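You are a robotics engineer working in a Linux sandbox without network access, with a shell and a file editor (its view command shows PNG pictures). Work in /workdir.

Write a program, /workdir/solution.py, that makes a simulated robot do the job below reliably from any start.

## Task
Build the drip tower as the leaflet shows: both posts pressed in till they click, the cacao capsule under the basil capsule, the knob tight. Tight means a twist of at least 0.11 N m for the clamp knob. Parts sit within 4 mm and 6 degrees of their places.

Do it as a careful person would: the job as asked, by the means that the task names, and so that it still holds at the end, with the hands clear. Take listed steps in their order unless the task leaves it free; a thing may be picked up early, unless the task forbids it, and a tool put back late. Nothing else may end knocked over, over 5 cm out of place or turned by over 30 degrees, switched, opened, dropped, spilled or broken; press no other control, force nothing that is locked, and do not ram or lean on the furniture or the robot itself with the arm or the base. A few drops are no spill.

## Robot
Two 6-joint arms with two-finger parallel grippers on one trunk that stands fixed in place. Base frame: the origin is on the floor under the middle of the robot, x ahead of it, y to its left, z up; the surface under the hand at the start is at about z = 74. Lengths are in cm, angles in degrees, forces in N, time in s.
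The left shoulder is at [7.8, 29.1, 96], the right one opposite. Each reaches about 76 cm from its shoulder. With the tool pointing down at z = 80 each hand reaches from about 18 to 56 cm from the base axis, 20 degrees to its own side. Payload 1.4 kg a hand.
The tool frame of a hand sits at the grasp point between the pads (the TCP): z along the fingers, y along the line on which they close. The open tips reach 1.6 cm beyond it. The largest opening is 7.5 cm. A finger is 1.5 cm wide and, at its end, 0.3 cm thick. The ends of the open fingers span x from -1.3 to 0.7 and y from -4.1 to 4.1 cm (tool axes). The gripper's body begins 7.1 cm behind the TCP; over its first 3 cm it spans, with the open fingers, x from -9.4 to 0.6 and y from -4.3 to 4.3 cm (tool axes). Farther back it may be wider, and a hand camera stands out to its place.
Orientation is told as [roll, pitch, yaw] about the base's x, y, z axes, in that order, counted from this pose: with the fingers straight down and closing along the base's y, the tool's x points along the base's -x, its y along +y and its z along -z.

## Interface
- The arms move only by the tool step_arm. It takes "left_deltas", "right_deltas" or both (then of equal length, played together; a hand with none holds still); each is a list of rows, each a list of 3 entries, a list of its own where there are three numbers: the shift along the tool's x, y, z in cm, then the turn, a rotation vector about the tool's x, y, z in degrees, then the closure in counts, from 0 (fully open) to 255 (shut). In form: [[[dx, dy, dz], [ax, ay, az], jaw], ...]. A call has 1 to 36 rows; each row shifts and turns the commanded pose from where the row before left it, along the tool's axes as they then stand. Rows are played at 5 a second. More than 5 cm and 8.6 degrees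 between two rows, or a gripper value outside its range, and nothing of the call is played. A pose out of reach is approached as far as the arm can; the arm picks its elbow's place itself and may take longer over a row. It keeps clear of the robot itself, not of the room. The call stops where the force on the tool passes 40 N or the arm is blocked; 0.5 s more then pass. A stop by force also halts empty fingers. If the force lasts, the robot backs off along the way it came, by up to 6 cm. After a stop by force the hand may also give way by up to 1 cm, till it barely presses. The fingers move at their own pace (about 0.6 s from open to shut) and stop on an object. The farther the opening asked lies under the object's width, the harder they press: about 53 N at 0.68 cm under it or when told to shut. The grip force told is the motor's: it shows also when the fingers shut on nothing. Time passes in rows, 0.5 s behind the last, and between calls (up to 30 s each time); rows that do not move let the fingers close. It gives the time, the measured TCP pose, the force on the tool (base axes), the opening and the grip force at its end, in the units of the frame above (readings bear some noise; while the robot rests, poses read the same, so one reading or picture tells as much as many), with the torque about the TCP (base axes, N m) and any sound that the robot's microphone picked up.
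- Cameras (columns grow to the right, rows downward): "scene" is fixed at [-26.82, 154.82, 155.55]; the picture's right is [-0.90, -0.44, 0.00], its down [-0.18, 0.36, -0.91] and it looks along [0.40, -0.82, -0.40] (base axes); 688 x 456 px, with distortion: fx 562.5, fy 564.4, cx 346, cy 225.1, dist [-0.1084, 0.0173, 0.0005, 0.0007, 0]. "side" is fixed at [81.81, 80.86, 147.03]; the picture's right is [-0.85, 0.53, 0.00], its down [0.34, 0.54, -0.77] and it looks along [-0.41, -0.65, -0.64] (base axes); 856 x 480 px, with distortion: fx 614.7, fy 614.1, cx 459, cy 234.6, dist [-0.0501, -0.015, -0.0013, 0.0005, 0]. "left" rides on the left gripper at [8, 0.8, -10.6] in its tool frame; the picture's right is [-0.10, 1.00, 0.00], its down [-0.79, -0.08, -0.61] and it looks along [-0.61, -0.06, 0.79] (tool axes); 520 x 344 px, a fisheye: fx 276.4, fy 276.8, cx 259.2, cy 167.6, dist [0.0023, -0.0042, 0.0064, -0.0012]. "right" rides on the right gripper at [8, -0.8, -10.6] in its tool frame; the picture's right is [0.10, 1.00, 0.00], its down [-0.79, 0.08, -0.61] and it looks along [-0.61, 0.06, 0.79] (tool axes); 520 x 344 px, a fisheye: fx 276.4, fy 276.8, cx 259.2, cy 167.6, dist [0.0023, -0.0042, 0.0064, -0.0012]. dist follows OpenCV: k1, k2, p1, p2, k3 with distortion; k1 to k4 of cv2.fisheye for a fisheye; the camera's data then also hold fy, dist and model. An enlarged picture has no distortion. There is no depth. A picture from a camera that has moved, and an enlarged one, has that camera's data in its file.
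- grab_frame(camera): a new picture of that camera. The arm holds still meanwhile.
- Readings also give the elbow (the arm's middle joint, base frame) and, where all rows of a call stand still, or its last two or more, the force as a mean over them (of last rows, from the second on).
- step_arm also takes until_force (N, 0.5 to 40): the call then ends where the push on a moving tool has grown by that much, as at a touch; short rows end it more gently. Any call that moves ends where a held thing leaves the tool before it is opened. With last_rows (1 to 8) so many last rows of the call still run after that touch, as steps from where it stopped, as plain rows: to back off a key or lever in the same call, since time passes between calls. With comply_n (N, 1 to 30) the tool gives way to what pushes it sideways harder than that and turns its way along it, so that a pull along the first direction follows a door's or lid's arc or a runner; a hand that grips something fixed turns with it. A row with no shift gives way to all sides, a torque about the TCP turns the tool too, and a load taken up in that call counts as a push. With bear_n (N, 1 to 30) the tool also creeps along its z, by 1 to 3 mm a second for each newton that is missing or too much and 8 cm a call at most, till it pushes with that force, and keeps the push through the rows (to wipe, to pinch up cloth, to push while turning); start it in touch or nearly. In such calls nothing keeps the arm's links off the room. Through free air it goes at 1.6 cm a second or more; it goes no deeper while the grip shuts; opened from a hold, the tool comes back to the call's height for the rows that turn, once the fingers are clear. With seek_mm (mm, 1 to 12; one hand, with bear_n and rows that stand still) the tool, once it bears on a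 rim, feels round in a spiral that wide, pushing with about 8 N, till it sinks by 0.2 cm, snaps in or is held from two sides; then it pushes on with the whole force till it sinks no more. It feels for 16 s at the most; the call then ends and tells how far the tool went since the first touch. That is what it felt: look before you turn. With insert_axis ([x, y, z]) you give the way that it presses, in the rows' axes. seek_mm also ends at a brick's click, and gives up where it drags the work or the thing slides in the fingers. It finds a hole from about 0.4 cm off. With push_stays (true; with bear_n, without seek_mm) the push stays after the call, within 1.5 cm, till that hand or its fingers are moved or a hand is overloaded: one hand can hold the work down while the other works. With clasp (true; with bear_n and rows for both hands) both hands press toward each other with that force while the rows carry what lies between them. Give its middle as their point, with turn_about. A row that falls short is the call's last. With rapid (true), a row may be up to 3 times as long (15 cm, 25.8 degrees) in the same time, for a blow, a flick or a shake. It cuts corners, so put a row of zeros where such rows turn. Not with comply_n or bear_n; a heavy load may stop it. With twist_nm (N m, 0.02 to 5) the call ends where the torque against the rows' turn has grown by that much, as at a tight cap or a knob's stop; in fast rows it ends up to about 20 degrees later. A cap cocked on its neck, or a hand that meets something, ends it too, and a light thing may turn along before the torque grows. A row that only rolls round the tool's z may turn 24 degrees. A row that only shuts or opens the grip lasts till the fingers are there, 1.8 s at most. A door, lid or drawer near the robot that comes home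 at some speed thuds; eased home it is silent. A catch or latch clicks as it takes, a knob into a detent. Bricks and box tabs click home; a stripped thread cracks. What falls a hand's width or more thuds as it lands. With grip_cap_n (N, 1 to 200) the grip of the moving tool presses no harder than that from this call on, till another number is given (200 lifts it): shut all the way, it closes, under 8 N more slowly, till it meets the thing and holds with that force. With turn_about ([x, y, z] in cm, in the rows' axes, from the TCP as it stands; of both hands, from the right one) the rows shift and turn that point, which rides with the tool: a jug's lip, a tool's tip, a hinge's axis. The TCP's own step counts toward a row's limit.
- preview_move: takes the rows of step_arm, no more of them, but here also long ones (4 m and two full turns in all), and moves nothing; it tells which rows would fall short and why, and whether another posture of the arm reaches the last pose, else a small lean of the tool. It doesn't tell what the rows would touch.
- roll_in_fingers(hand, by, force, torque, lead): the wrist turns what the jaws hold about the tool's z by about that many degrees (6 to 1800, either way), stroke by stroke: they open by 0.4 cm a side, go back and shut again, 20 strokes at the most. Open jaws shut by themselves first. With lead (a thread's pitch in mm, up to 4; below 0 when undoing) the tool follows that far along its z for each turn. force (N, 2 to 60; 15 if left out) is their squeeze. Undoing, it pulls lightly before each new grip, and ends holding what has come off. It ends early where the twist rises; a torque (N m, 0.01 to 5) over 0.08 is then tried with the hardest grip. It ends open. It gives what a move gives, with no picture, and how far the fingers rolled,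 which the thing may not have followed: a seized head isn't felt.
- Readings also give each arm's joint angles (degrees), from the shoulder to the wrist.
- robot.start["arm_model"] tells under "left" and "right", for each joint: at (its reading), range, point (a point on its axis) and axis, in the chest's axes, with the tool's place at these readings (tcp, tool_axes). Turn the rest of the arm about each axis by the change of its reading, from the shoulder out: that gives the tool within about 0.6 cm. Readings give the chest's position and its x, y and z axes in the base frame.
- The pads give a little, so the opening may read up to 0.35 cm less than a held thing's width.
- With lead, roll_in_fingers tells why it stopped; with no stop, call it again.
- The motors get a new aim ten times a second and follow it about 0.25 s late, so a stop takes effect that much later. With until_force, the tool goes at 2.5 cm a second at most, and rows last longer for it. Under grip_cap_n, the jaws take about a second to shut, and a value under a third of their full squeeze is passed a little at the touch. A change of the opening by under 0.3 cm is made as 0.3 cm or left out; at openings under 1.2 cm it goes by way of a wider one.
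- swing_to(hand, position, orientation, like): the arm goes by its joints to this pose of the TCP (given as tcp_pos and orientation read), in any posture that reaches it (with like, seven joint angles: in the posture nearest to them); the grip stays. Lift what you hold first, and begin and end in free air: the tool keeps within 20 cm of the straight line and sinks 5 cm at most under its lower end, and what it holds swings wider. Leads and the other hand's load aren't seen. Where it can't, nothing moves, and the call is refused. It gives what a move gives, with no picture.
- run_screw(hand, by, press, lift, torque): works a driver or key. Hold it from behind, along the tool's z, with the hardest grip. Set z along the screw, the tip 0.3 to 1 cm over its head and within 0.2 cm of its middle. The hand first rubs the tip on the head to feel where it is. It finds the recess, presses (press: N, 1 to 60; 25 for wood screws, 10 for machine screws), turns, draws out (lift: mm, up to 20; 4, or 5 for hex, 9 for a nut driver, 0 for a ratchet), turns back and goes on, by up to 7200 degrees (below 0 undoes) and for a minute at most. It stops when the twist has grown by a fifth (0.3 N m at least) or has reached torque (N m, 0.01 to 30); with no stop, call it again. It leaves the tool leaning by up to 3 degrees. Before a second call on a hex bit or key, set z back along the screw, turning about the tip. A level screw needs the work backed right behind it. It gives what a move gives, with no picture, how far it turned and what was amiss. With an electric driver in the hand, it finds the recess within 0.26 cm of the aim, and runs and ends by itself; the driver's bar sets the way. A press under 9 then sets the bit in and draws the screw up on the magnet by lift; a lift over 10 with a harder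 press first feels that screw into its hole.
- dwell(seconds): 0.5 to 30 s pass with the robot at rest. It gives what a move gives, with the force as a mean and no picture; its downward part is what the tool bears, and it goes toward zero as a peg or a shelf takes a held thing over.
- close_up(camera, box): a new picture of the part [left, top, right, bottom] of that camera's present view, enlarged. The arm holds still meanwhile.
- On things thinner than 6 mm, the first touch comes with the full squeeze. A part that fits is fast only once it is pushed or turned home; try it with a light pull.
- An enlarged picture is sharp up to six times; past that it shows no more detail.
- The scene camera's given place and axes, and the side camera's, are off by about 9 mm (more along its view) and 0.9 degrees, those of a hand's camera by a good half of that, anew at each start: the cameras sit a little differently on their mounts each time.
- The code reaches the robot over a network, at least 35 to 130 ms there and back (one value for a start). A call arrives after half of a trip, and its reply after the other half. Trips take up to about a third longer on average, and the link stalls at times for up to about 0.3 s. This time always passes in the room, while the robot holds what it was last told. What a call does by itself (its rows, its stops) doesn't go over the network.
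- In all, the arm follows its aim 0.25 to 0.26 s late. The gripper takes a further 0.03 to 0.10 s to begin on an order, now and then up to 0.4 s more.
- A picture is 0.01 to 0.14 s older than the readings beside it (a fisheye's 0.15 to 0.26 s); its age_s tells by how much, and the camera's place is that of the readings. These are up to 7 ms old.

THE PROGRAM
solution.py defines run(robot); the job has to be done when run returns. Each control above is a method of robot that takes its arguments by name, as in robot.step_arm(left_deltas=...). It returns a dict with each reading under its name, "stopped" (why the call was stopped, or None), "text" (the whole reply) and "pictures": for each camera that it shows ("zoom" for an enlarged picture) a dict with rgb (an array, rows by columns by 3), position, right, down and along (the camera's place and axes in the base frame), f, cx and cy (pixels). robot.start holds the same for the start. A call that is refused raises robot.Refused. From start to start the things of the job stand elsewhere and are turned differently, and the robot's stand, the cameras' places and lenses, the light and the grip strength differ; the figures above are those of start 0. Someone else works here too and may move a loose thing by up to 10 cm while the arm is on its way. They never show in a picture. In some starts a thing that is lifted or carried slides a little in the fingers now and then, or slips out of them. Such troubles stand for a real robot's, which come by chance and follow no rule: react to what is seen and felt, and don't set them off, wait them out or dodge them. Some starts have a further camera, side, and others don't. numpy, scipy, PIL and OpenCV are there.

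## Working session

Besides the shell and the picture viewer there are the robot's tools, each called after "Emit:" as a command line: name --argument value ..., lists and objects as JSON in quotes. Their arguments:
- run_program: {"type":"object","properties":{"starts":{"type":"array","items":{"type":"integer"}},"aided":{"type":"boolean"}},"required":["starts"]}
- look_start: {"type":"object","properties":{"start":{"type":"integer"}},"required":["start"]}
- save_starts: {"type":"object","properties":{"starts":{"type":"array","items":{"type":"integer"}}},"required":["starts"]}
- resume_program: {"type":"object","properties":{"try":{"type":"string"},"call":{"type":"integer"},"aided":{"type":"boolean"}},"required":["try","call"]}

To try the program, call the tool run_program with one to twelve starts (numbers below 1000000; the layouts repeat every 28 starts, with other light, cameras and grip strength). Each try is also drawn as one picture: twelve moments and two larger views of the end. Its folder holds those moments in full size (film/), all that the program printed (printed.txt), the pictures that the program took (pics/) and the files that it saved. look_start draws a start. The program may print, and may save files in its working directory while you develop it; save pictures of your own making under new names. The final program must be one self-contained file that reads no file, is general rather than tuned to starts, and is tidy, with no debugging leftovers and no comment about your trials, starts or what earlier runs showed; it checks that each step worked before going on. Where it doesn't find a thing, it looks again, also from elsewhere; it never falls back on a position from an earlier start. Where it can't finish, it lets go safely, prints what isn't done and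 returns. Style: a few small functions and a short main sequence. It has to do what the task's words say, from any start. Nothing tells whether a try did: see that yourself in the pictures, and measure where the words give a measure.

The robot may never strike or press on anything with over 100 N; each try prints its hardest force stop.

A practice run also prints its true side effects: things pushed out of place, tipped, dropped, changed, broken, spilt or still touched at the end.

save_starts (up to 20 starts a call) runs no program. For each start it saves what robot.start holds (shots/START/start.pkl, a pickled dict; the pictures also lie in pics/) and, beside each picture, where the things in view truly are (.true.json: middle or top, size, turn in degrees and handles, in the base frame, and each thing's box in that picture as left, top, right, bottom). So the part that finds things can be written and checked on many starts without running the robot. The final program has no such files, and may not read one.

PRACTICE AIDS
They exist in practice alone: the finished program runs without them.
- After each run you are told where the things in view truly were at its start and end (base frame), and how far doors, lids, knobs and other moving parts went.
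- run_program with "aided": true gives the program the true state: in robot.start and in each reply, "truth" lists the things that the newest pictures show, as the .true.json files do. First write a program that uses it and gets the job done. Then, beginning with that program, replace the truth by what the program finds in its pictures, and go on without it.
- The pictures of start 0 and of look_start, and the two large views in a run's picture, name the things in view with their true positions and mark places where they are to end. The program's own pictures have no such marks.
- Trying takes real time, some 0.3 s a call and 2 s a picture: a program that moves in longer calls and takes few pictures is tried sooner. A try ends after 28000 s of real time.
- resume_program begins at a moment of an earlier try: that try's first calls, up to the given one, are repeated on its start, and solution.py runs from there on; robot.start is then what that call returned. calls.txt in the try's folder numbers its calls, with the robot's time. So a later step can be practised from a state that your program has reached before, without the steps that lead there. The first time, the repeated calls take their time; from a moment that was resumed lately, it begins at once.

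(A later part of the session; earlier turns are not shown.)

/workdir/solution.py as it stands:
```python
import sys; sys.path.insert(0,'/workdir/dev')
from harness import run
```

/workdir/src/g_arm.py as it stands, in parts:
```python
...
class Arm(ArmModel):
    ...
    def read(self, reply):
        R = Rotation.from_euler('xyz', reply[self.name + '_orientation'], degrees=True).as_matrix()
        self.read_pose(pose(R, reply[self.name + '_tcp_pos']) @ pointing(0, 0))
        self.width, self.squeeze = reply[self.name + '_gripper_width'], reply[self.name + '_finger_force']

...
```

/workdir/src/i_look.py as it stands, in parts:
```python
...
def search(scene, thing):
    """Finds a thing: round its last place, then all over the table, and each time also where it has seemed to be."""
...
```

```bash
cd /workdir; ls; ls src tmp | head -80; wc -l src/*.py; cat dev/build.py; cat dev/cfg.json
```

```text
dev
pics
runs
shots
solution.py
src
start0
tmp
src:
a_math.py
b_shapes.py
c_parts.py
d_world.py
e_vision.py
f_scene.py
g_arm.py
h_find.py
h_propped.py
i_look.py
j_grasp.py
k_handle.py
l_base.py
l_pull.py
m_build.py
z_main.py

tmp:
011_start13.pkl
011_start19.pkl
012_start0.pkl
012_start14.pkl
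a.png
a.txt
b.png
b.txt
blk.pkl
case_13_1072.pkl
case_13_258.pkl
case_16_331.pkl
case_17_436.pkl
case_3_189.pkl
case_3_492.pkl
case_5_261.pkl
case_5_851.pkl
case_6_202.pkl
case_8_261.pkl
case_8_962.pkl
d1
d1.txt
d2
d2.txt
dry.txt
dryA.txt
dryB.txt
end031.txt
end034.txt
fA.txt
fB.txt
final_v1.py
final_v2.py
m1.png
m145.png
m149.png
m2.png
m_left_0.png
m_left_1.png
m_scene_0.png
m_scene_1.png
m_side_0.png
m_side_1.png
photos.pkl
ref.pkl
scene.png
side.png
src_021
src_025
src_before_fit
src_before_recovery
sunk.pkl
t15.txt
t20_021_start17.pkl
t20_021_start29.pkl
t4.txt
t42.txt
   153 src/a_math.py
   169 src/b_shapes.py
    81 src/c_parts.py
   164 src/d_world.py
   193 src/e_vision.py
   174 src/f_scene.py
   221 src/g_arm.py
   283 src/h_find.py
    61 src/h_propped.py
   118 src/i_look.py
   154 src/j_grasp.py
   163 src/k_handle.py
   161 src/l_base.py
    95 src/l_pull.py
   226 src/m_build.py
    93 src/z_main.py
  2509 total
"""build.py [final|dev]: writes /workdir/solution.py"""
import sys,glob
if sys.argv[1]=='final':
    open('/workdir/solution.py','w').write(''.join(open(f).read() for f in sorted(glob.glob('/workdir/src/[a-z]_*.py'))))
else:
    open('/workdir/solution.py','w').write("import sys; sys.path.insert(0,'/workdir/dev')\nfrom harness import run\n")
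{"truth":1,"pop":{"12":["GLASS","GLASS"],"3":["SPREADER","KNOB"],"5":["FILTER","NEEDLE"],"16":["SPREADER","SPREADER"]}}
```

```bash
cd /workdir/dev; echo '{"truth":1}' > cfg.json; python build.py final; cd ..; awk 'length>130' solution.py | wc -l; python -m pyflakes solution.py 2>&1 | head; wc solution.py; cat src/m_build.py src/z_main.py
```

```text
0
python3.13: No module named pyflakes
  2509  15160 121418 solution.py


# ---------------------------------------------------------------- building the tower

# x and z: the seat on the support; entry and release: how far over its seat the part begins to go in, and is let go
Step = namedtuple('Step', 'name support x z entry release')
LEAFLET = [
    Step(FLASK, BASE, RECESS_X, 2.4, .6, 0), Step(FUNNEL, FLASK, 0, 5.6, .9, 0),
    Step(LONG_POST, BASE, SOCKET_X, .94, 2.06, 0), Step(SMALL_ARM, LONG_POST, 0, 13.57, 1.62, 0),
    Step(SHORT_POST, LONG_POST, 0, 13.2, 2, 0), Step(GLASS, SMALL_ARM, ARM_REACH, -2.42, 2.5, 0),
    Step(FILTER, GLASS, 0, 1.3, 5.6, 0), Step(CACAO, FILTER, 0, .44, 6.8, 4.55), Step(BASIL, FILTER, 0, 2.58, 4.67, 2.4),
    Step(SPREADER, GLASS, 0, 6.3, 2.15, 0), Step(LARGE_ARM, SHORT_POST, 0, 10.35, 1.45, 0),
    Step(KNOB, SHORT_POST, 0, 11.94, 1.15, .7), Step(RESERVOIR, LARGE_ARM, ARM_REACH, -2.22, 2.3, 0),
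    Step(LID, RESERVOIR, 0, 6.8, .6, 0), Step(NEEDLE, LID, 0, -4.8, 6.4, 0)]
UNFASTENED = {LONG_POST: .9, SHORT_POST: .9, KNOB: .9}  # how high these may stand till they are pressed or screwed home
HOVER = .45
SUPPORTS = {step.name: step.support for step in LEAFLET}
ROUND_PLAY, POST_PLAY, ARM_PLAY = spread(.05, .02, .25, 0), spread(.02, .02, .3, .5), spread(.03, .03, 1, 1.5)
PLAYS = {BASE: spread(.05, 0, 0, .3), LONG_POST: POST_PLAY, SHORT_POST: POST_PLAY, SMALL_ARM: ARM_PLAY, LARGE_ARM: ARM_PLAY}


def stack(name):
    """The part and all that bears it, down to the base."""
    return [name] + (stack(SUPPORTS[name]) if name in SUPPORTS else [])


def jostle(scene, names, much=1):
    """Each of these parts of the tower may have shifted in its seat, along with all that it bears."""
    for name in names:
        load = [part for part in scene.tower if name in stack(part.name)]
        scene.belief.shake(load, scene[name].pose, much * PLAYS.get(name, ROUND_PLAY))


def seat(scene, step):
    """Where the part belongs: on its support, and turned as the base is."""
    support = scene[step.support]
    if support.shape.symmetry > 4:
        return support.pose @ turn(Z, heading(scene[BASE].pose) - heading(support.pose)) @ shift(step.x, 0, step.z)
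    turns = support.pose @ alike(support.shape)
    return turns[np.abs(wrap(heading(turns) - heading(scene[BASE].pose))).argmin()] @ shift(step.x, 0, step.z)


def mouth(scene, step):
    return (seat(scene, step) @ shift(z=step.entry))[:3, 3]


def in_seat(scene, step, high=0):
    thing = scene[step.name]
    miss = inv(seat(scene, step)) @ thing.pose
    turned = thing.shape.symmetry < 24 and abs(wrap(heading(miss), 360 / thing.shape.symmetry)) > 6
    return norm(miss[:2, 3]) < .4 and abs(miss[Z, 3]) < .35 + high and lean(miss) < 6 and not turned


def stands_in_seat(scene, step):
    """Whether the part is in its seat, but for being pressed or screwed home."""
    return in_seat(scene, step, UNFASTENED.get(step.name, 0))


def look_from_both_sides(scene, step, point, thorough=False):
    """Returns whether the part showed, and whether its support did or else the parts that hide the support."""
    part, support = scene[step.name], scene[step.support]
    looks = [look(arm, point, 5, [support, part], thorough) for arm in scene.arms]
    seen = {thing for fits in looks for thing in fits if is_seen(thing, fits[thing])}
    covered = all(fits[support].count < 25 for fits in looks) and not seen.isdisjoint(scene.built)
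    return part in seen, support in seen or covered


def line_up(arm, step, spin):
    """Brings the held part right over its seat, by looking from both sides."""
    scene, thing, doubt = arm.scene, arm.held, SLIP
    for attempt in range(5):
        thing.shake(doubt)
        jostle(scene, stack(step.support), doubt[0] / SLIP[0])
        seen = look_from_both_sides(scene, step, mouth(scene, step) + [0, 0, 1], bool(doubt[0] > SLIP[0]))
        if not all(seen) and doubt[0] > SLIP[0]:
            raise Lost(scene[step.support] if seen[0] else thing)
        doubt = SLIP / 6 if all(seen) else 4 * SLIP
        P = seat(scene, step) @ shift(z=step.entry + HOVER) @ spin
        miss = between(thing.pose, P)
        if all(seen) and attempt and norm(miss[:2]) < .08 and norm(miss[3:]) < 1.5 * DEG:
            return
        if all(seen):
            arm.drop_to(P @ inv(thing.T), thing.T[:3, 3])


def pushes(step, attempt):
    """The most and the least force for a part. A push on the small arm's ring can lever the short post loose."""
    if step.name in POSTS:
        return 12, 3
    return 3 + attempt if SMALL_ARM in stack(step.support) else 6, 0 if step.name in CAPSULES else 3


def insert(arm, step):
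    """Sets the held part into its seat; where it catches on the rim, lifts it and lines it up anew."""
    scene, thing = arm.scene, arm.held
    rise = max(rise_from(scene, thing, seat(scene, step)) + .5, step.entry + 1.5)
    spin = best_turn(arm, thing, seat(scene, step) @ shift(z=step.release), rise - step.release)
    arm.travel(seat(scene, step) @ shift(z=rise) @ spin @ inv(thing.T))
    arm.aim(seat(scene, step) @ shift(z=step.entry + 1.2) @ spin @ inv(thing.T), .5)
    point = mouth(scene, step)
    arm.other.opening = FULL_OPENING
    arm.other.travel(viewpoint(arm.other, point, [thing, scene[step.support]], [point - arm.camera[:3, 3]]))
    for attempt in range(4):
        line_up(arm, step, spin)
        P = seat(scene, step) @ shift(z=step.release) @ spin
        if lower(arm, P, P[:3, Z], *pushes(step, attempt)) < (1.1 if step.name in POSTS else .4):
            return
        arm.slide(P @ shift(z=step.entry + 1.2 - step.release) @ inv(thing.T), .5)
    raise Trouble(f'the {thing.name} does not go in')


def shows_at_seat(scene, step, P):
    """Looks for the part at about P; if it does not show in its seat, also from other places."""
    thing, support, sights = scene[step.name], scene[step.support], []
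    place, doubt = inv(support.pose) @ P, spread(.1, .2, 1.5, 1.5) / (1 + (step.name in CAPSULES))
    for attempt in (1, 2, 3):
        jostle(scene, stack(step.support), attempt)
        thing.put(support.pose @ place, attempt * doubt, like=support)
        if look_from_both_sides(scene, step, thing.middle)[0] and (attempt == 3 or stands_in_seat(scene, step)):
            return True
        for arm in scene.arms if attempt < 3 else ():
            sights.append(thing.middle - arm.camera[:3, 3])
            with suppress(Trouble):
                arm.travel(viewpoint(arm, thing.middle, [thing], sights, tilt=15))
    scene.forget(thing)
    return False


def carry_to_seat(scene, step):
    """Sets the part into its seat, or first moves it to where it can be taken in the right way."""
    thing = scene[step.name]
    ways = ways_to_take(scene, thing, GRIPS[step.name][1], scene.furniture([thing]))
    P = seat(scene, step)
    grasp = plan_transfer(scene, thing, ways, P @ shift(z=step.release))
    if not ways and norm((thing.pose - P)[:3, 3]) < 1.5:
        raise Lost(thing)
    if not grasp or burden(scene, thing):
        return set_aside(scene, thing)
    take(thing, grasp)
    insert(grasp.arm, step)
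    let_go(grasp.arm, grasp.width)
    if not shows_at_seat(scene, step, seat(scene, step) if step.name in CAPSULES else thing.pose):
        raise Lost(thing)


def press_home(scene, top, posts):
    """Takes the top post, squared with the base, or the knob, and presses ever harder till so many posts have clicked."""
    ways = ways_to_take(scene, top, GRIPS[top.name][1], scene.furniture([top]))
    if not ways:
        raise Trouble(f'the {top.name} cannot be reached')
    grasp, arm = ways[0], ways[0].arm
    reach_for(top, grasp)
    close_on(top, grasp, 60)
    arm.relax()
    for force in range(6, 40, 3):
        if scene.fast_posts < posts:
            askew = wrap(heading(arm.pose @ inv(grasp.T)) - heading(scene[BASE].pose), 90) * (top.name in POSTS)
            T = top.pose @ turn(Z, -askew) @ inv(top.pose) @ arm.pose
            arm.push(T, arm.load(top.middle, -force * top.pose[:3, Z]), .5)
    let_go(arm, grasp.width)
    sight(arm, top, spread(.1, .2, 1, 1))
    if scene.fast_posts < posts:
        raise Trouble('a post does not click')


def fasten_posts(scene, step):
    """Presses home the post of this step, or one that has come loose. A ring arm that is not clamped yet is in the way."""
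    parts = [part for part in (*scene.built, scene[step.name]) if part.name in UNFASTENED]
    posts = sum(part.name in POSTS for part in parts)
    if scene.fast_posts < posts and step.name not in (SMALL_ARM, LARGE_ARM):
        press_home(scene, parts[-1], posts)


KNOB_HOLD = shift(z=1.14) @ pinch(45)
KNOB_WIDTH, KNOB_PITCH, KNOB_SQUEEZE, KNOB_TWIST = 3, .125, 40, .22


def widest_swing(scene, knob):
    """The arm that can swing farthest round the knob, and the ends of that swing as turns of KNOB_HOLD."""
    angles, swings = np.arange(-150, 151, 2) - heading(knob.pose), []
    for arm in scene.arms:
        q = arm.joints_for(knob.pose @ turn(Z, angles) @ KNOB_HOLD)
        usable = joint_room(q) > 8
        usable[usable] = clearance(arm.balls(q[usable], opening_for(KNOB_WIDTH)), scene.furniture([knob])) > .3
        swings.append((arm, angles[usable]))
    arm, angles = max(swings, key=lambda swing: len(swing[1]))
    if len(angles) < 15:
        raise Trouble('the knob cannot be reached')
    return arm, angles[0], angles[-1]


def swing(arm, knob, start, end, press=0, **options):
    """Swings the hand round the knob. Returns the turn at which it got to, and whether the twist stopped it."""
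    q = arm.reach(knob.pose @ turn(Z, start + (end - start) * eased(abs(end - start) / 6)) @ KNOB_HOLD)
    try:
        arm.play(q + arm.load(knob.middle, (0, 0, -press), q=q), **options)
    except Stopped as stop:
        if 'torque' not in str(stop):
            raise
        return end + wrap(heading(inv(knob.pose) @ arm.pose @ inv(KNOB_HOLD)) - end), True
    return end, False


def screw_tight(scene, step):
    """Turns the knob down its stud, stroke by stroke, till it resists three strokes running."""
    knob, resisted = scene[KNOB], 0
    arm, low, high = widest_swing(scene, knob)
    angle = (low + high) / 2
    grasp = Grasp(0, arm, turn(Z, angle) @ KNOB_HOLD, KNOB_WIDTH)
    reach_for(knob, grasp)
    for _ in range(int(3600 / (high - low))):
        start, _ = swing(arm, knob, angle, (low + high) / 2 if resisted else high)
        close_on(knob, grasp, KNOB_SQUEEZE)
        angle, stopped = swing(arm, knob, start, low, 3, twist_nm=KNOB_TWIST)
        arm.relax()
        arm.set_opening(opening_for(KNOB_WIDTH))
        gap = (inv(seat(scene, step)) @ knob.pose)[Z, 3]
        knob.T = knob.T @ shift(z=-np.clip(gap, 0, KNOB_PITCH * (start - angle) / 360))
        resisted = resisted + 1 if stopped else 0
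        if resisted == 3:
            break
    swing(arm, knob, angle, (low + high) / 2)
    let_go(arm, KNOB_WIDTH)
    sight(arm, knob, spread(.05, .3, 1, 1))
    if resisted < 3:
        raise Trouble('the knob does not get tight')


# ---------------------------------------------------------------- the job

def explore(scene):
    """Surveys the table, and searches for what has not shown."""
    for stray in (0, 1, 1):
        if not scene[BASE].known:
            learn_scene(scene, survey_all(scene, stray))
    if not scene[BASE].known:
        raise Trouble('the base cannot be found')
    for thing in sorted(scene.things.values(), key=lambda thing: thing.name not in RACKS):
        with suppress(Trouble):
            if not thing.known:
                search(scene, thing)


def find_again(scene, step, thing):
    """A part that was lost over its seat may have fallen in."""
    P = seat(scene, step) @ shift(z=step.release * (step.name == KNOB))
    if not (thing.name == step.name and norm((thing.pose - P)[:2, 3]) < 3 and shows_at_seat(scene, step, P)):
        scene.lost = None
        search(scene, thing)


def advance(scene, step):
    """Makes the next move toward having this step of the leaflet done."""
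    thing = scene[step.name]
    if missing := [other for other in (scene[BASE], scene.lost, thing) if other and not other.known]:
        return find_again(scene, step, missing[0])
    if not scene.built and not base_is_near(scene):
        return bring_base_nearer(scene)
    if not stands_in_seat(scene, step):
        return carry_to_seat(scene, step)
    if step.name == KNOB:
        screw_tight(scene, step)
    fasten_posts(scene, step)
    if in_seat(scene, step):
        scene.built.append(thing)
        if thing.shape.symmetry > 4:
            thing.put(seat(scene, step), ROUND_PLAY, like=scene[step.support])


def persist(scene, step):
    """Goes on till the step is done, and gets the hands clear after each move that fails."""
    failures, failed = 0, False
    for _ in range(40):
        try:
            clear_hands(scene) if failed else advance(scene, step)
            failed = False
        except Trouble as trouble:
            print(f'{step.name}: {trouble}')
            failures, failed = failures + 1, True
            if isinstance(trouble, Lost) and scene.built and trouble.thing in scene.tower:
                jostle(scene, [BASE], 20)
            elif isinstance(trouble, Lost) and not trouble.thing.holder:
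                scene.forget(trouble.thing)
        if scene[step.name] in scene.built:
            return
        if failures > 8:
            break
    raise Trouble(f'the {step.name} could not be built in')


def build(scene):
    for step in LEAFLET[len(scene.built):]:
        persist(scene, step)


def withdraw(scene):
    """Leaves both hands empty and clear of the tower."""
    with suppress(Trouble):
        clear_hands(scene)
    for arm in scene.arms:
        with suppress(Trouble):
            if arm.held:
                lower(arm, shift(z=TABLE - apply(arm.held.pose, arm.held.shape.skin)[:, Z].min()) @ arm.held.pose, UP, 3)
        with suppress(Trouble):
            if not arm.opening:
                let_go(arm, arm.width)
            arm.park()


def run(robot):
    scene = Scene()
    for name in ('left', 'right'):
        Arm(robot, scene, name)
    try:
        explore(scene)
        build(scene)
    except Trouble as trouble:
        print(f'Giving up, as {trouble}. Not done:', ', '.join(step.name for step in LEAFLET[len(scene.built):]))
    withdraw(scene)
```

```bash
cd /workdir; cat src/j_grasp.py src/k_handle.py
```

```text
# ---------------------------------------------------------------- choosing grasps

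def grip(z, width, x=0, azimuth=0, out=0):
    """How far down a part the fingertips go, and how wide it is there; its z stays in the hand's middle plane."""
    return shift(x, 0, z) @ turn(Z, azimuth) @ shift(y=out), width


def pinch(tilt):
    """The tool at a tilt, with the lowest point of its fingertips level with the origin."""
    return shift(z=.37 * np.abs(np.cos(tilt * DEG)) + .7 * np.abs(np.sin(tilt * DEG))) @ pointing(0, tilt) @ inv(PAD)


def arm_grips(neck):
    return [grip(.2, 1.7, neck, azimuth) for azimuth in (0, 180)] + [grip(.3, 3.1, 0, azimuth) for azimuth in (90, -90)]


def ring_grips(radius):
    return [grip(.2, .73, ARM_REACH, azimuth, out) for azimuth in range(0, 360, 20) for out in (radius, -radius)
            if out * np.sin(azimuth * DEG) < 2]


GRIPS = {  # the squeeze and the grips
    FLASK: (25, [grip(2.1, 5.7), grip(5.5, 3.1)]), FUNNEL: (20, [grip(2, 4.9)]), GLASS: (25, [grip(4.85, 5.14)]),
    RESERVOIR: (25, [grip(4.55, 5.72), grip(5.55, 5.72)]), FILTER: (25, [grip(5.8, .5)]), CACAO: (15, [grip(.95, 4.28)]),
    BASIL: (15, [grip(.95, 4.28)]), SPREADER: (20, [grip(.75, 5.15)]), LID: (20, [grip(.75, 5.7)]),
    KNOB: (30, [grip(1.3, 3)]), NEEDLE: (20, [grip(6.8, 1.65)]), SMALL_ARM: (60, arm_grips(3.4)),
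    LARGE_ARM: (60, arm_grips(3.2)), LONG_POST: (60, [grip(z, 2.7) for z in (6.4, 8.9, 11.4)]),
    SHORT_POST: (60, [grip(z, 2.7) for z in (5.4, 7.9)])}
ROUGH_GRIPS = {  # good enough for a move on the table
    SMALL_ARM: ring_grips(3.1), LARGE_ARM: ring_grips(3.4), FILTER: [grip(3.5, .5)]}
TILTS = np.r_[-10:60:5, 60:121:10]
STAND_OFF = 7
Grasp = namedtuple('Grasp', 'cost arm T width')  # T is the tool's pose in the part's frame


def alike(shape):
    """The turns that leave a shape as it is."""
    return turn(Z, np.arange(shape.symmetry) * 360 / shape.symmetry)


def opening_for(width):
    return min(max(width + 1.7, 2.6), FULL_OPENING)


def over_table(balls):
    """How far the fingers are over the table; the rest of the hand is to stay 0.7 cm higher."""
    return (balls[..., Z] - balls[..., 3] - TABLE - .7 * (balls[..., 3] > 0)).min(-1)


def grasp_costs(arm, thing, P, grasps, width, rise, obstacles):
    """How awkward it is to take or leave the thing at P with each of the grasps; inf where it can't be done.

    Once the thing is in the hand, less room is asked for.
    """
    tools, spare = P @ grasps, -.3 if thing.holder else .15
    q = arm.joints_for(np.array([tools, tools @ shift(z=-3), tools @ shift(z=-STAND_OFF), shift(z=rise) @ tools]))
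    room, costs = joint_room(q).min(0), np.full(grasps.shape[:-2], np.inf)
    usable = room > (.5 if thing.holder else 4)
    if usable.any():
        q = q[:, usable]
        balls = arm.balls(q, opening_for(width))
        gaps = clearance(balls, obstacles, False).min(0)
        if not thing.holder:
            gaps = np.minimum(gaps, 2 * clearance(balls[:3], [(thing.shape, P)], False).min(0))
        over = over_table(balls[0])
        strain = ((q[0, :, 4] - 90) / 50) ** 2 + (q[0, :, 5] / 100) ** 2 + ((180 - lean(tools[usable]) - 15) / 35) ** 2
        tightness = .5 / np.maximum(gaps, .1) + 12 / room[usable] + 40 * (.05 - over).clip(0)
        costs[usable] = np.where((gaps > spare) & (over > min(spare, 0) - .1), strain + tightness, np.inf)
    return costs


def rise_from(scene, thing, P):
    """How far the thing has to be lifted from P to come free."""
    heights = np.arange(2, 13)
    free = clearance(carry(shift(z=heights) @ P, as_balls(thing.shape.skin)), scene.furniture([thing])) > 1
    return heights[free.argmax()]


def ways_to_take(scene, thing, grips, obstacles, P=None):
    """The best grasp for each arm, grip and tilt by which the thing can be taken.

    Those that hide it from the camera, or were tried before, rank lower.
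    """
    P = thing.pose if P is None else P
    ways, rise = [], rise_from(scene, thing, P)
    tilts = TILTS if lean(P) < 20 else np.r_[TILTS, -TILTS[TILTS > 10]]
    for arm, (place, width) in itertools.product(scene.arms, grips):
        grasps = alike(thing.shape) @ place @ pinch(tilts[:, None])
        costs = grasp_costs(arm, thing, P, grasps, width, rise, obstacles)
        eyes = (P @ grasps @ shift(z=-2.5) @ arm.mount.T)[costs < np.inf, :3, 3]
        costs[costs < np.inf] += 1.5 * hidden(eyes, apply(P, thing.shape.bounds[0]), [(*entry, 0) for entry in obstacles])
        for T in scene.tried:
            costs += 3 * (norm((P @ grasps - T) * [1, 1, 1, .2], axis=(2, 3)) < .6)
        ways += [Grasp(row.min(), arm, T[row.argmin()], width) for row, T in zip(costs, grasps) if row.min() < np.inf]
    return sorted(ways, key=lambda way: way.cost)


def plan_transfer(scene, thing, ways, P):
    """Of the ways to take the thing, the best one by which it can also be lowered to P."""
    best, obstacles, rise = Grasp(np.inf, None, None, 0), scene.furniture([thing]), rise_from(scene, thing, P) + 1
    for way in ways:
        if way.cost < best.cost:
            cost = way.cost + grasp_costs(way.arm, thing, P, alike(thing.shape) @ way.T, way.width, rise, obstacles).min()
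            best = min(best, way._replace(cost=cost), key=lambda plan: plan.cost)
    return best if best.arm else None


def best_turn(arm, thing, P, rise):
    """Of the turns that leave the held thing as it is, the one that suits the hand best at P."""
    turns = alike(thing.shape)
    costs = grasp_costs(arm, thing, P, turns @ inv(thing.T), arm.width, rise, arm.scene.furniture())
    if not np.isfinite(costs).any():
        raise Trouble(f'the {thing.name} cannot be set down as it is held')
    return turns[costs.argmin()]


def rest_ways(thing, outward):
    """How the thing may rest on spots that lie in these directions from a shoulder, and what speaks against each way.

    Best is upright and turned as the tower needs; a fallen thing may also lie across, where a hand can right it.
    The filter may be left leaning, as it tips onto its wide foot.
    """
    yaws = [] if thing.name in SLENDER else range(-135, 136, 15) if thing.shape.symmetry == 1 else [0]
    ways = [(abs(yaw) / 15, turn(Z, 180 + yaw + 0 * outward)) for yaw in yaws]
    if thing.holder:
        return ways + [(30, pointing(outward + azimuth, 10) @ thing.T) for azimuth in (-40, 0, 40)]
    poses = [T for T in resting_poses(thing.shape) if 45 < lean(T) < 135 and T[X, Z] > 0 and abs(T[Y, Z]) < .01]
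    if poses and lean(thing.pose) > 10:
        lying = min(poses, key=lambda T: apply(T, thing.shape.bounds[0])[Z])
        ways += [(6 + abs(abs(yaw) - 105) / 8, turn(Z, outward + yaw) @ lying) for yaw in range(-165, 166, 30)]
    if thing.name == FILTER and lean(thing.pose) > 10:
        ways += [(tilt / 10, turn(Z, outward) @ turn(Y, tilt)) for tilt in (20, 35)]
    return ways


def rest_places(scene, thing, keep_out):
    """Free places, best first: in a rack, else on the table, near and roomy."""
    x, y = np.mgrid[34:53:3, -44:47:3].reshape(2, -1)
    rays = x - shoulder(1)[X, 3], y - np.copysign(shoulder(1)[Y, 3], y)
    places, skin = [], thing.shape.skin
    for cost, way in rest_ways(thing, np.degrees(np.arctan2(*rays[::-1]))):
        middles = apply(way, thing.shape.bounds[0][None])[:, 0]
        poses = shift(x - middles[:, X], y - middles[:, Y], TABLE - apply(way[0], skin)[:, Z].min()) @ way
        balls = carry(poses, np.c_[skin, np.full(len(skin), 2)])
        gaps = 2 + clearance(balls, scene.furniture([thing]) + keep_out, False)
        moves = np.hypot(x - thing.middle[X], y - thing.middle[Y])
        same = (moves < 5) & (np.abs(poses - thing.pose)[:, :3, Z].max(1) < .3) & (lean(thing.pose) > 10)
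        costs = cost + 12 / np.maximum(gaps, .1) + moves / 15 + np.abs(np.hypot(*rays) - 38) / 8
        costs += 20 * ((balls[..., X].min(1) < 29) | same)
        places += [(costs[i], poses[i]) for i in np.argsort(costs)[:25] if gaps[i] > 2]
    nests = [] if scene.nests(thing, thing.pose) else scene.nests(thing)
    return nests + [P for _, P in sorted(places, key=lambda place: place[0])]


# ---------------------------------------------------------------- taking and leaving a part

SLIP = spread(.15, .15, 2, 2)


def sight(arm, thing, sigma):
    """A close look at a thing that may have moved by about sigma, and a wider one if it is not there nor hidden."""
    for wider in (False, True):
        thing.shake(sigma * (1 + 3 * wider))
        fit = look(arm, thing.middle, thing.shape.bounds[1] + 1.5 + 2 * wider, [thing], wider)[thing]
        if is_seen(thing, fit) or fit.count < 10:
            return
    raise Lost(thing)


def is_wedged(arm, glass):
    """Whether a glass fits a picture best with its foot well under the table's top."""
    scene, eye, picture = arm.scene, arm.camera[:3, 3], zoom(arm, glass.middle, 6).picture
    line, fits = glass.pose[:3, 3] + 5 * glass.pose[:3, Z] - eye, [scene.fit(arm, picture, glass)]
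    for depth in (2, 3.3):
        with scene.belief.trial():
            glass.put(shift(*eye + line * (TABLE + 5 - depth - eye[Z]) / line[Z] - 5 * UP), spread(.6, .3, 1, 0))
            fits.append(scene.fit(arm, picture, glass, thorough=True))
    return (arm.camera @ max(fits, key=lambda fit: fit.score * (fit.count > 30)).T)[Z, 3] < TABLE - 1


def reach_for(thing, grasp):
    """Brings the open fingers round the thing."""
    arm = grasp.arm
    arm.scene.tried.append(thing.pose @ grasp.T)
    arm.other.park()
    arm.opening = opening_for(grasp.width)
    arm.travel(thing.pose @ grasp.T @ shift(z=-STAND_OFF))
    sight(arm, thing, spread(.15, .02, .3, 2) if lean(thing.pose) < 4 else SLIP)
    if thing.name in BEAKERS and is_wedged(arm, thing):
        arm.scene.forget(thing)
        raise Trouble(f'the {thing.name} is wedged, and must not be forced')
    arm.aim(thing.pose @ grasp.T @ shift(z=-2.5), 1.5)
    sight(arm, thing, spread(.03, .01, .1, .3))
    arm.aim(thing.pose @ grasp.T @ shift(z=-.9), .6)
    arm.slide(thing.pose @ grasp.T, .4)


def close_on(thing, grasp, force):
    grasp.arm.grip(force)
    if not -.5 < grasp.arm.width - grasp.width < .35:
        raise Lost(thing)


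def take(thing, grasp):
    """Picks the thing up and lifts it free."""
    arm = grasp.arm
    reach_for(thing, grasp)
    close_on(thing, grasp, GRIPS[thing.name][0])
    thing.origin = thing.pose
    thing.put(thing.pose, spread(.1, .05, 1, 1.5), like=thing, holder=arm)
    lift_free(arm)
    sight(arm, thing, SLIP / 2)


def lift_free(arm):
    arm.slide(shift(z=rise_from(arm.scene, arm.held, arm.held.pose)) @ arm.pose, .7)


def let_go(arm, width):
    """Opens the hand and draws it back."""
    arm.relax()
    if thing := arm.held:
        thing.put(thing.pose, spread(.06, .06, .7, .7), like=thing)
    arm.set_opening(opening_for(width))
    ways = arm.pose @ shift(z=-np.arange(0, STAND_OFF + 1))
    arm.slide(ways[np.minimum.accumulate(joint_room(arm.joints_for(ways)) > 1).sum() - 1])


def lower(arm, P, up, most, least=3):
    """Lowers the held thing along up till it bears on P with the least force. Returns how far above P it stays.

    Where it sticks on the way, it is wiggled, and pressed with the most force at most.
    """
    thing, force, step = arm.held, 0, .4

    def height():
        return (thing.pose - P)[:3, 3] @ up
    while force <= most and height() > -.6 and (height() > .25 or force < least):
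        before = height()
        arm.slide(shift(*(before - step) * up) @ P @ inv(thing.T), .3, arm.load(P[:3, 3], -force * up))
        if force > 2 and before - height() < step / 2:
            arm.wiggle(thing.pose[:3, 3], .3 + force / 30, 3 * (thing.shape.symmetry < 24))
        stuck = before - height() < step / 2
        force, step = (force + 1.5, .3) if stuck else (max(force - 1.5, 0), np.clip(height(), .3, min(step + .1, 1)))
    return height()


def put_down(arm, P):
    """Sets the held thing down at P, on the table or in a rack. A beaker is not pressed on its nozzle."""
    scene, thing = arm.scene, arm.held
    rise, nested = rise_from(scene, thing, P), scene.nests(thing, P)
    P = P @ best_turn(arm, thing, P, rise + 1)
    arm.travel(shift(z=rise + 1) @ P @ inv(thing.T))
    for _ in range(3):
        with suppress(Lost):
            sight(arm, thing, SLIP)
        if nested:
            look(arm, thing.pose[:3, 3], 8, [thing])
            P[:3, 3] = scene.nests(thing)[0][:3, 3]
        arm.aim(shift(z=rise - 1.2) @ P @ inv(thing.T), .6)
        if lower(arm, P, UP, *((6, 3) if nested else (3, 3 * (thing.name not in BEAKERS)))) < .8:
            let_go(arm, arm.width)
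            return sight(arm, thing, SLIP)
        arm.slide(shift(z=rise) @ P @ inv(thing.T), .6)
    raise Trouble(f'the {thing.name} does not come to rest')


def put_back(arm):
    """Sets the held thing down where it came from, or else on a free place."""
    scene, thing = arm.scene, arm.held
    arm.relax()
    with suppress(Trouble):
        lift_free(arm)
    arm.other.park()
    for P in scene.nests(thing) + [thing.origin] + rest_places(scene, thing, []):
        if plan_transfer(scene, thing, [Grasp(0, arm, inv(thing.T), arm.width)], P):
            return put_down(arm, P)
    raise Trouble(f'there is no place for the {thing.name}')


def clear_hands(scene):
    """After a move that has failed, gets both hands empty and clear."""
    for arm in scene.arms:
        arm.rest(1)
        if arm.held and arm.width < .25:
            scene.forget(arm.held)
        if arm.held:
            put_back(arm)
        elif not arm.opening or arm.room(arm.q, scene.furniture()) < 1:
            let_go(arm, arm.width)


def burden(scene, thing):
    """A loose thing that leans over this one, if there is any."""
    lifted = carry(shift(z=np.arange(1, 5)) @ thing.pose, as_balls(thing.shape.skin))
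    return next((other for other in scene.loose([thing]) if lean(other.pose) > 10 and other.middle[Z] > thing.middle[Z] + 1
                 and clearance(lifted, [(other.shape, other.pose)], False).min() < .5), None)


def set_aside(scene, thing, keep_out=()):
    """Moves a loose thing to a free and handy place, or else a neighbour that is in the way."""
    if other := burden(scene, thing):
        return set_aside(scene, other, keep_out)
    grips = GRIPS[thing.name][1] + ROUGH_GRIPS.get(thing.name, [])
    ways = ways_to_take(scene, thing, grips, scene.furniture([thing]))
    for P in rest_places(scene, thing, list(keep_out))[:200] if ways else ():
        if grasp := plan_transfer(scene, thing, ways, P):
            take(thing, grasp)
            return put_down(grasp.arm, P)
    for other in sorted(scene.loose([thing]), key=lambda other: norm(other.middle - thing.middle))[:3]:
        if len(ways_to_take(scene, thing, grips, scene.furniture([thing, other]))) > len(ways):
            return set_aside(scene, other, [*keep_out, (Shape().solid(ring(9, -5), ring(9, 5)), shift(*thing.middle))])
    if np.ptp(apply(thing.pose, thing.shape.skin)[:, Z]) > 3.5:
        raise Trouble(f'the {thing.name} cannot be taken from where it is')
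    pull_nearer(scene, thing, grips)
```

```bash
cd /workdir; python - <<'E'
import ast,re,collections
s=open('solution.py').read()
t=ast.parse(s)
defs=[]
for n in ast.walk(t):
    if isinstance(n,(ast.FunctionDef,ast.ClassDef)): defs.append(n.name)
for n in t.body:
    if isinstance(n,ast.Assign):
        for x in ast.walk(n.targets[0]):
            if isinstance(x,ast.Name): defs.append(x.id)
    if isinstance(n,(ast.Import,ast.ImportFrom)):
        for a in n.names: defs.append((a.asname or a.name).split('.')[0])
w=collections.Counter(re.findall(r'\w+',s))
print([d for d in defs if w[d]<2])
print([l for l in s.split('\n') if re.search(r'open\(|pickle|print\(|imwrite|truth|TODO|debug',l)])
E
cp solution.py tmp/final_v3.py; head -30 solution.py
```

```text
['__enter__', '__exit__', '__getitem__']
["            print(f'{step.name}: {trouble}')", "        print(f'Giving up, as {trouble}. Not done:', ', '.join(step.name for step in LEAFLET[len(scene.built):]))"]
"""Builds the drip tower with both arms, guided by the two hand cameras.

One Kalman filter holds the pose of every part and the errors of both arms; it is fed by fitting the parts'
edges to pictures. Lengths are in cm, angles in degrees, forces in N. Poses are 4x4 matrices.
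"""
import itertools
import re
from collections import namedtuple
from contextlib import contextmanager, suppress
from functools import cached_property, lru_cache

import cv2
import numpy as np
from scipy.ndimage import gaussian_filter
from scipy.sparse.csgraph import dijkstra
from scipy.spatial import ConvexHull
from scipy.spatial.transform import Rotation

inv, norm = np.linalg.inv, np.linalg.norm
X, Y, Z = range(3)
UP = np.array([0, 0, 1.0])
TABLE = 74.0
DEG = np.pi / 180


class Trouble(Exception):
    """A step did not work."""


# ---------------------------------------------------------------- poses
```

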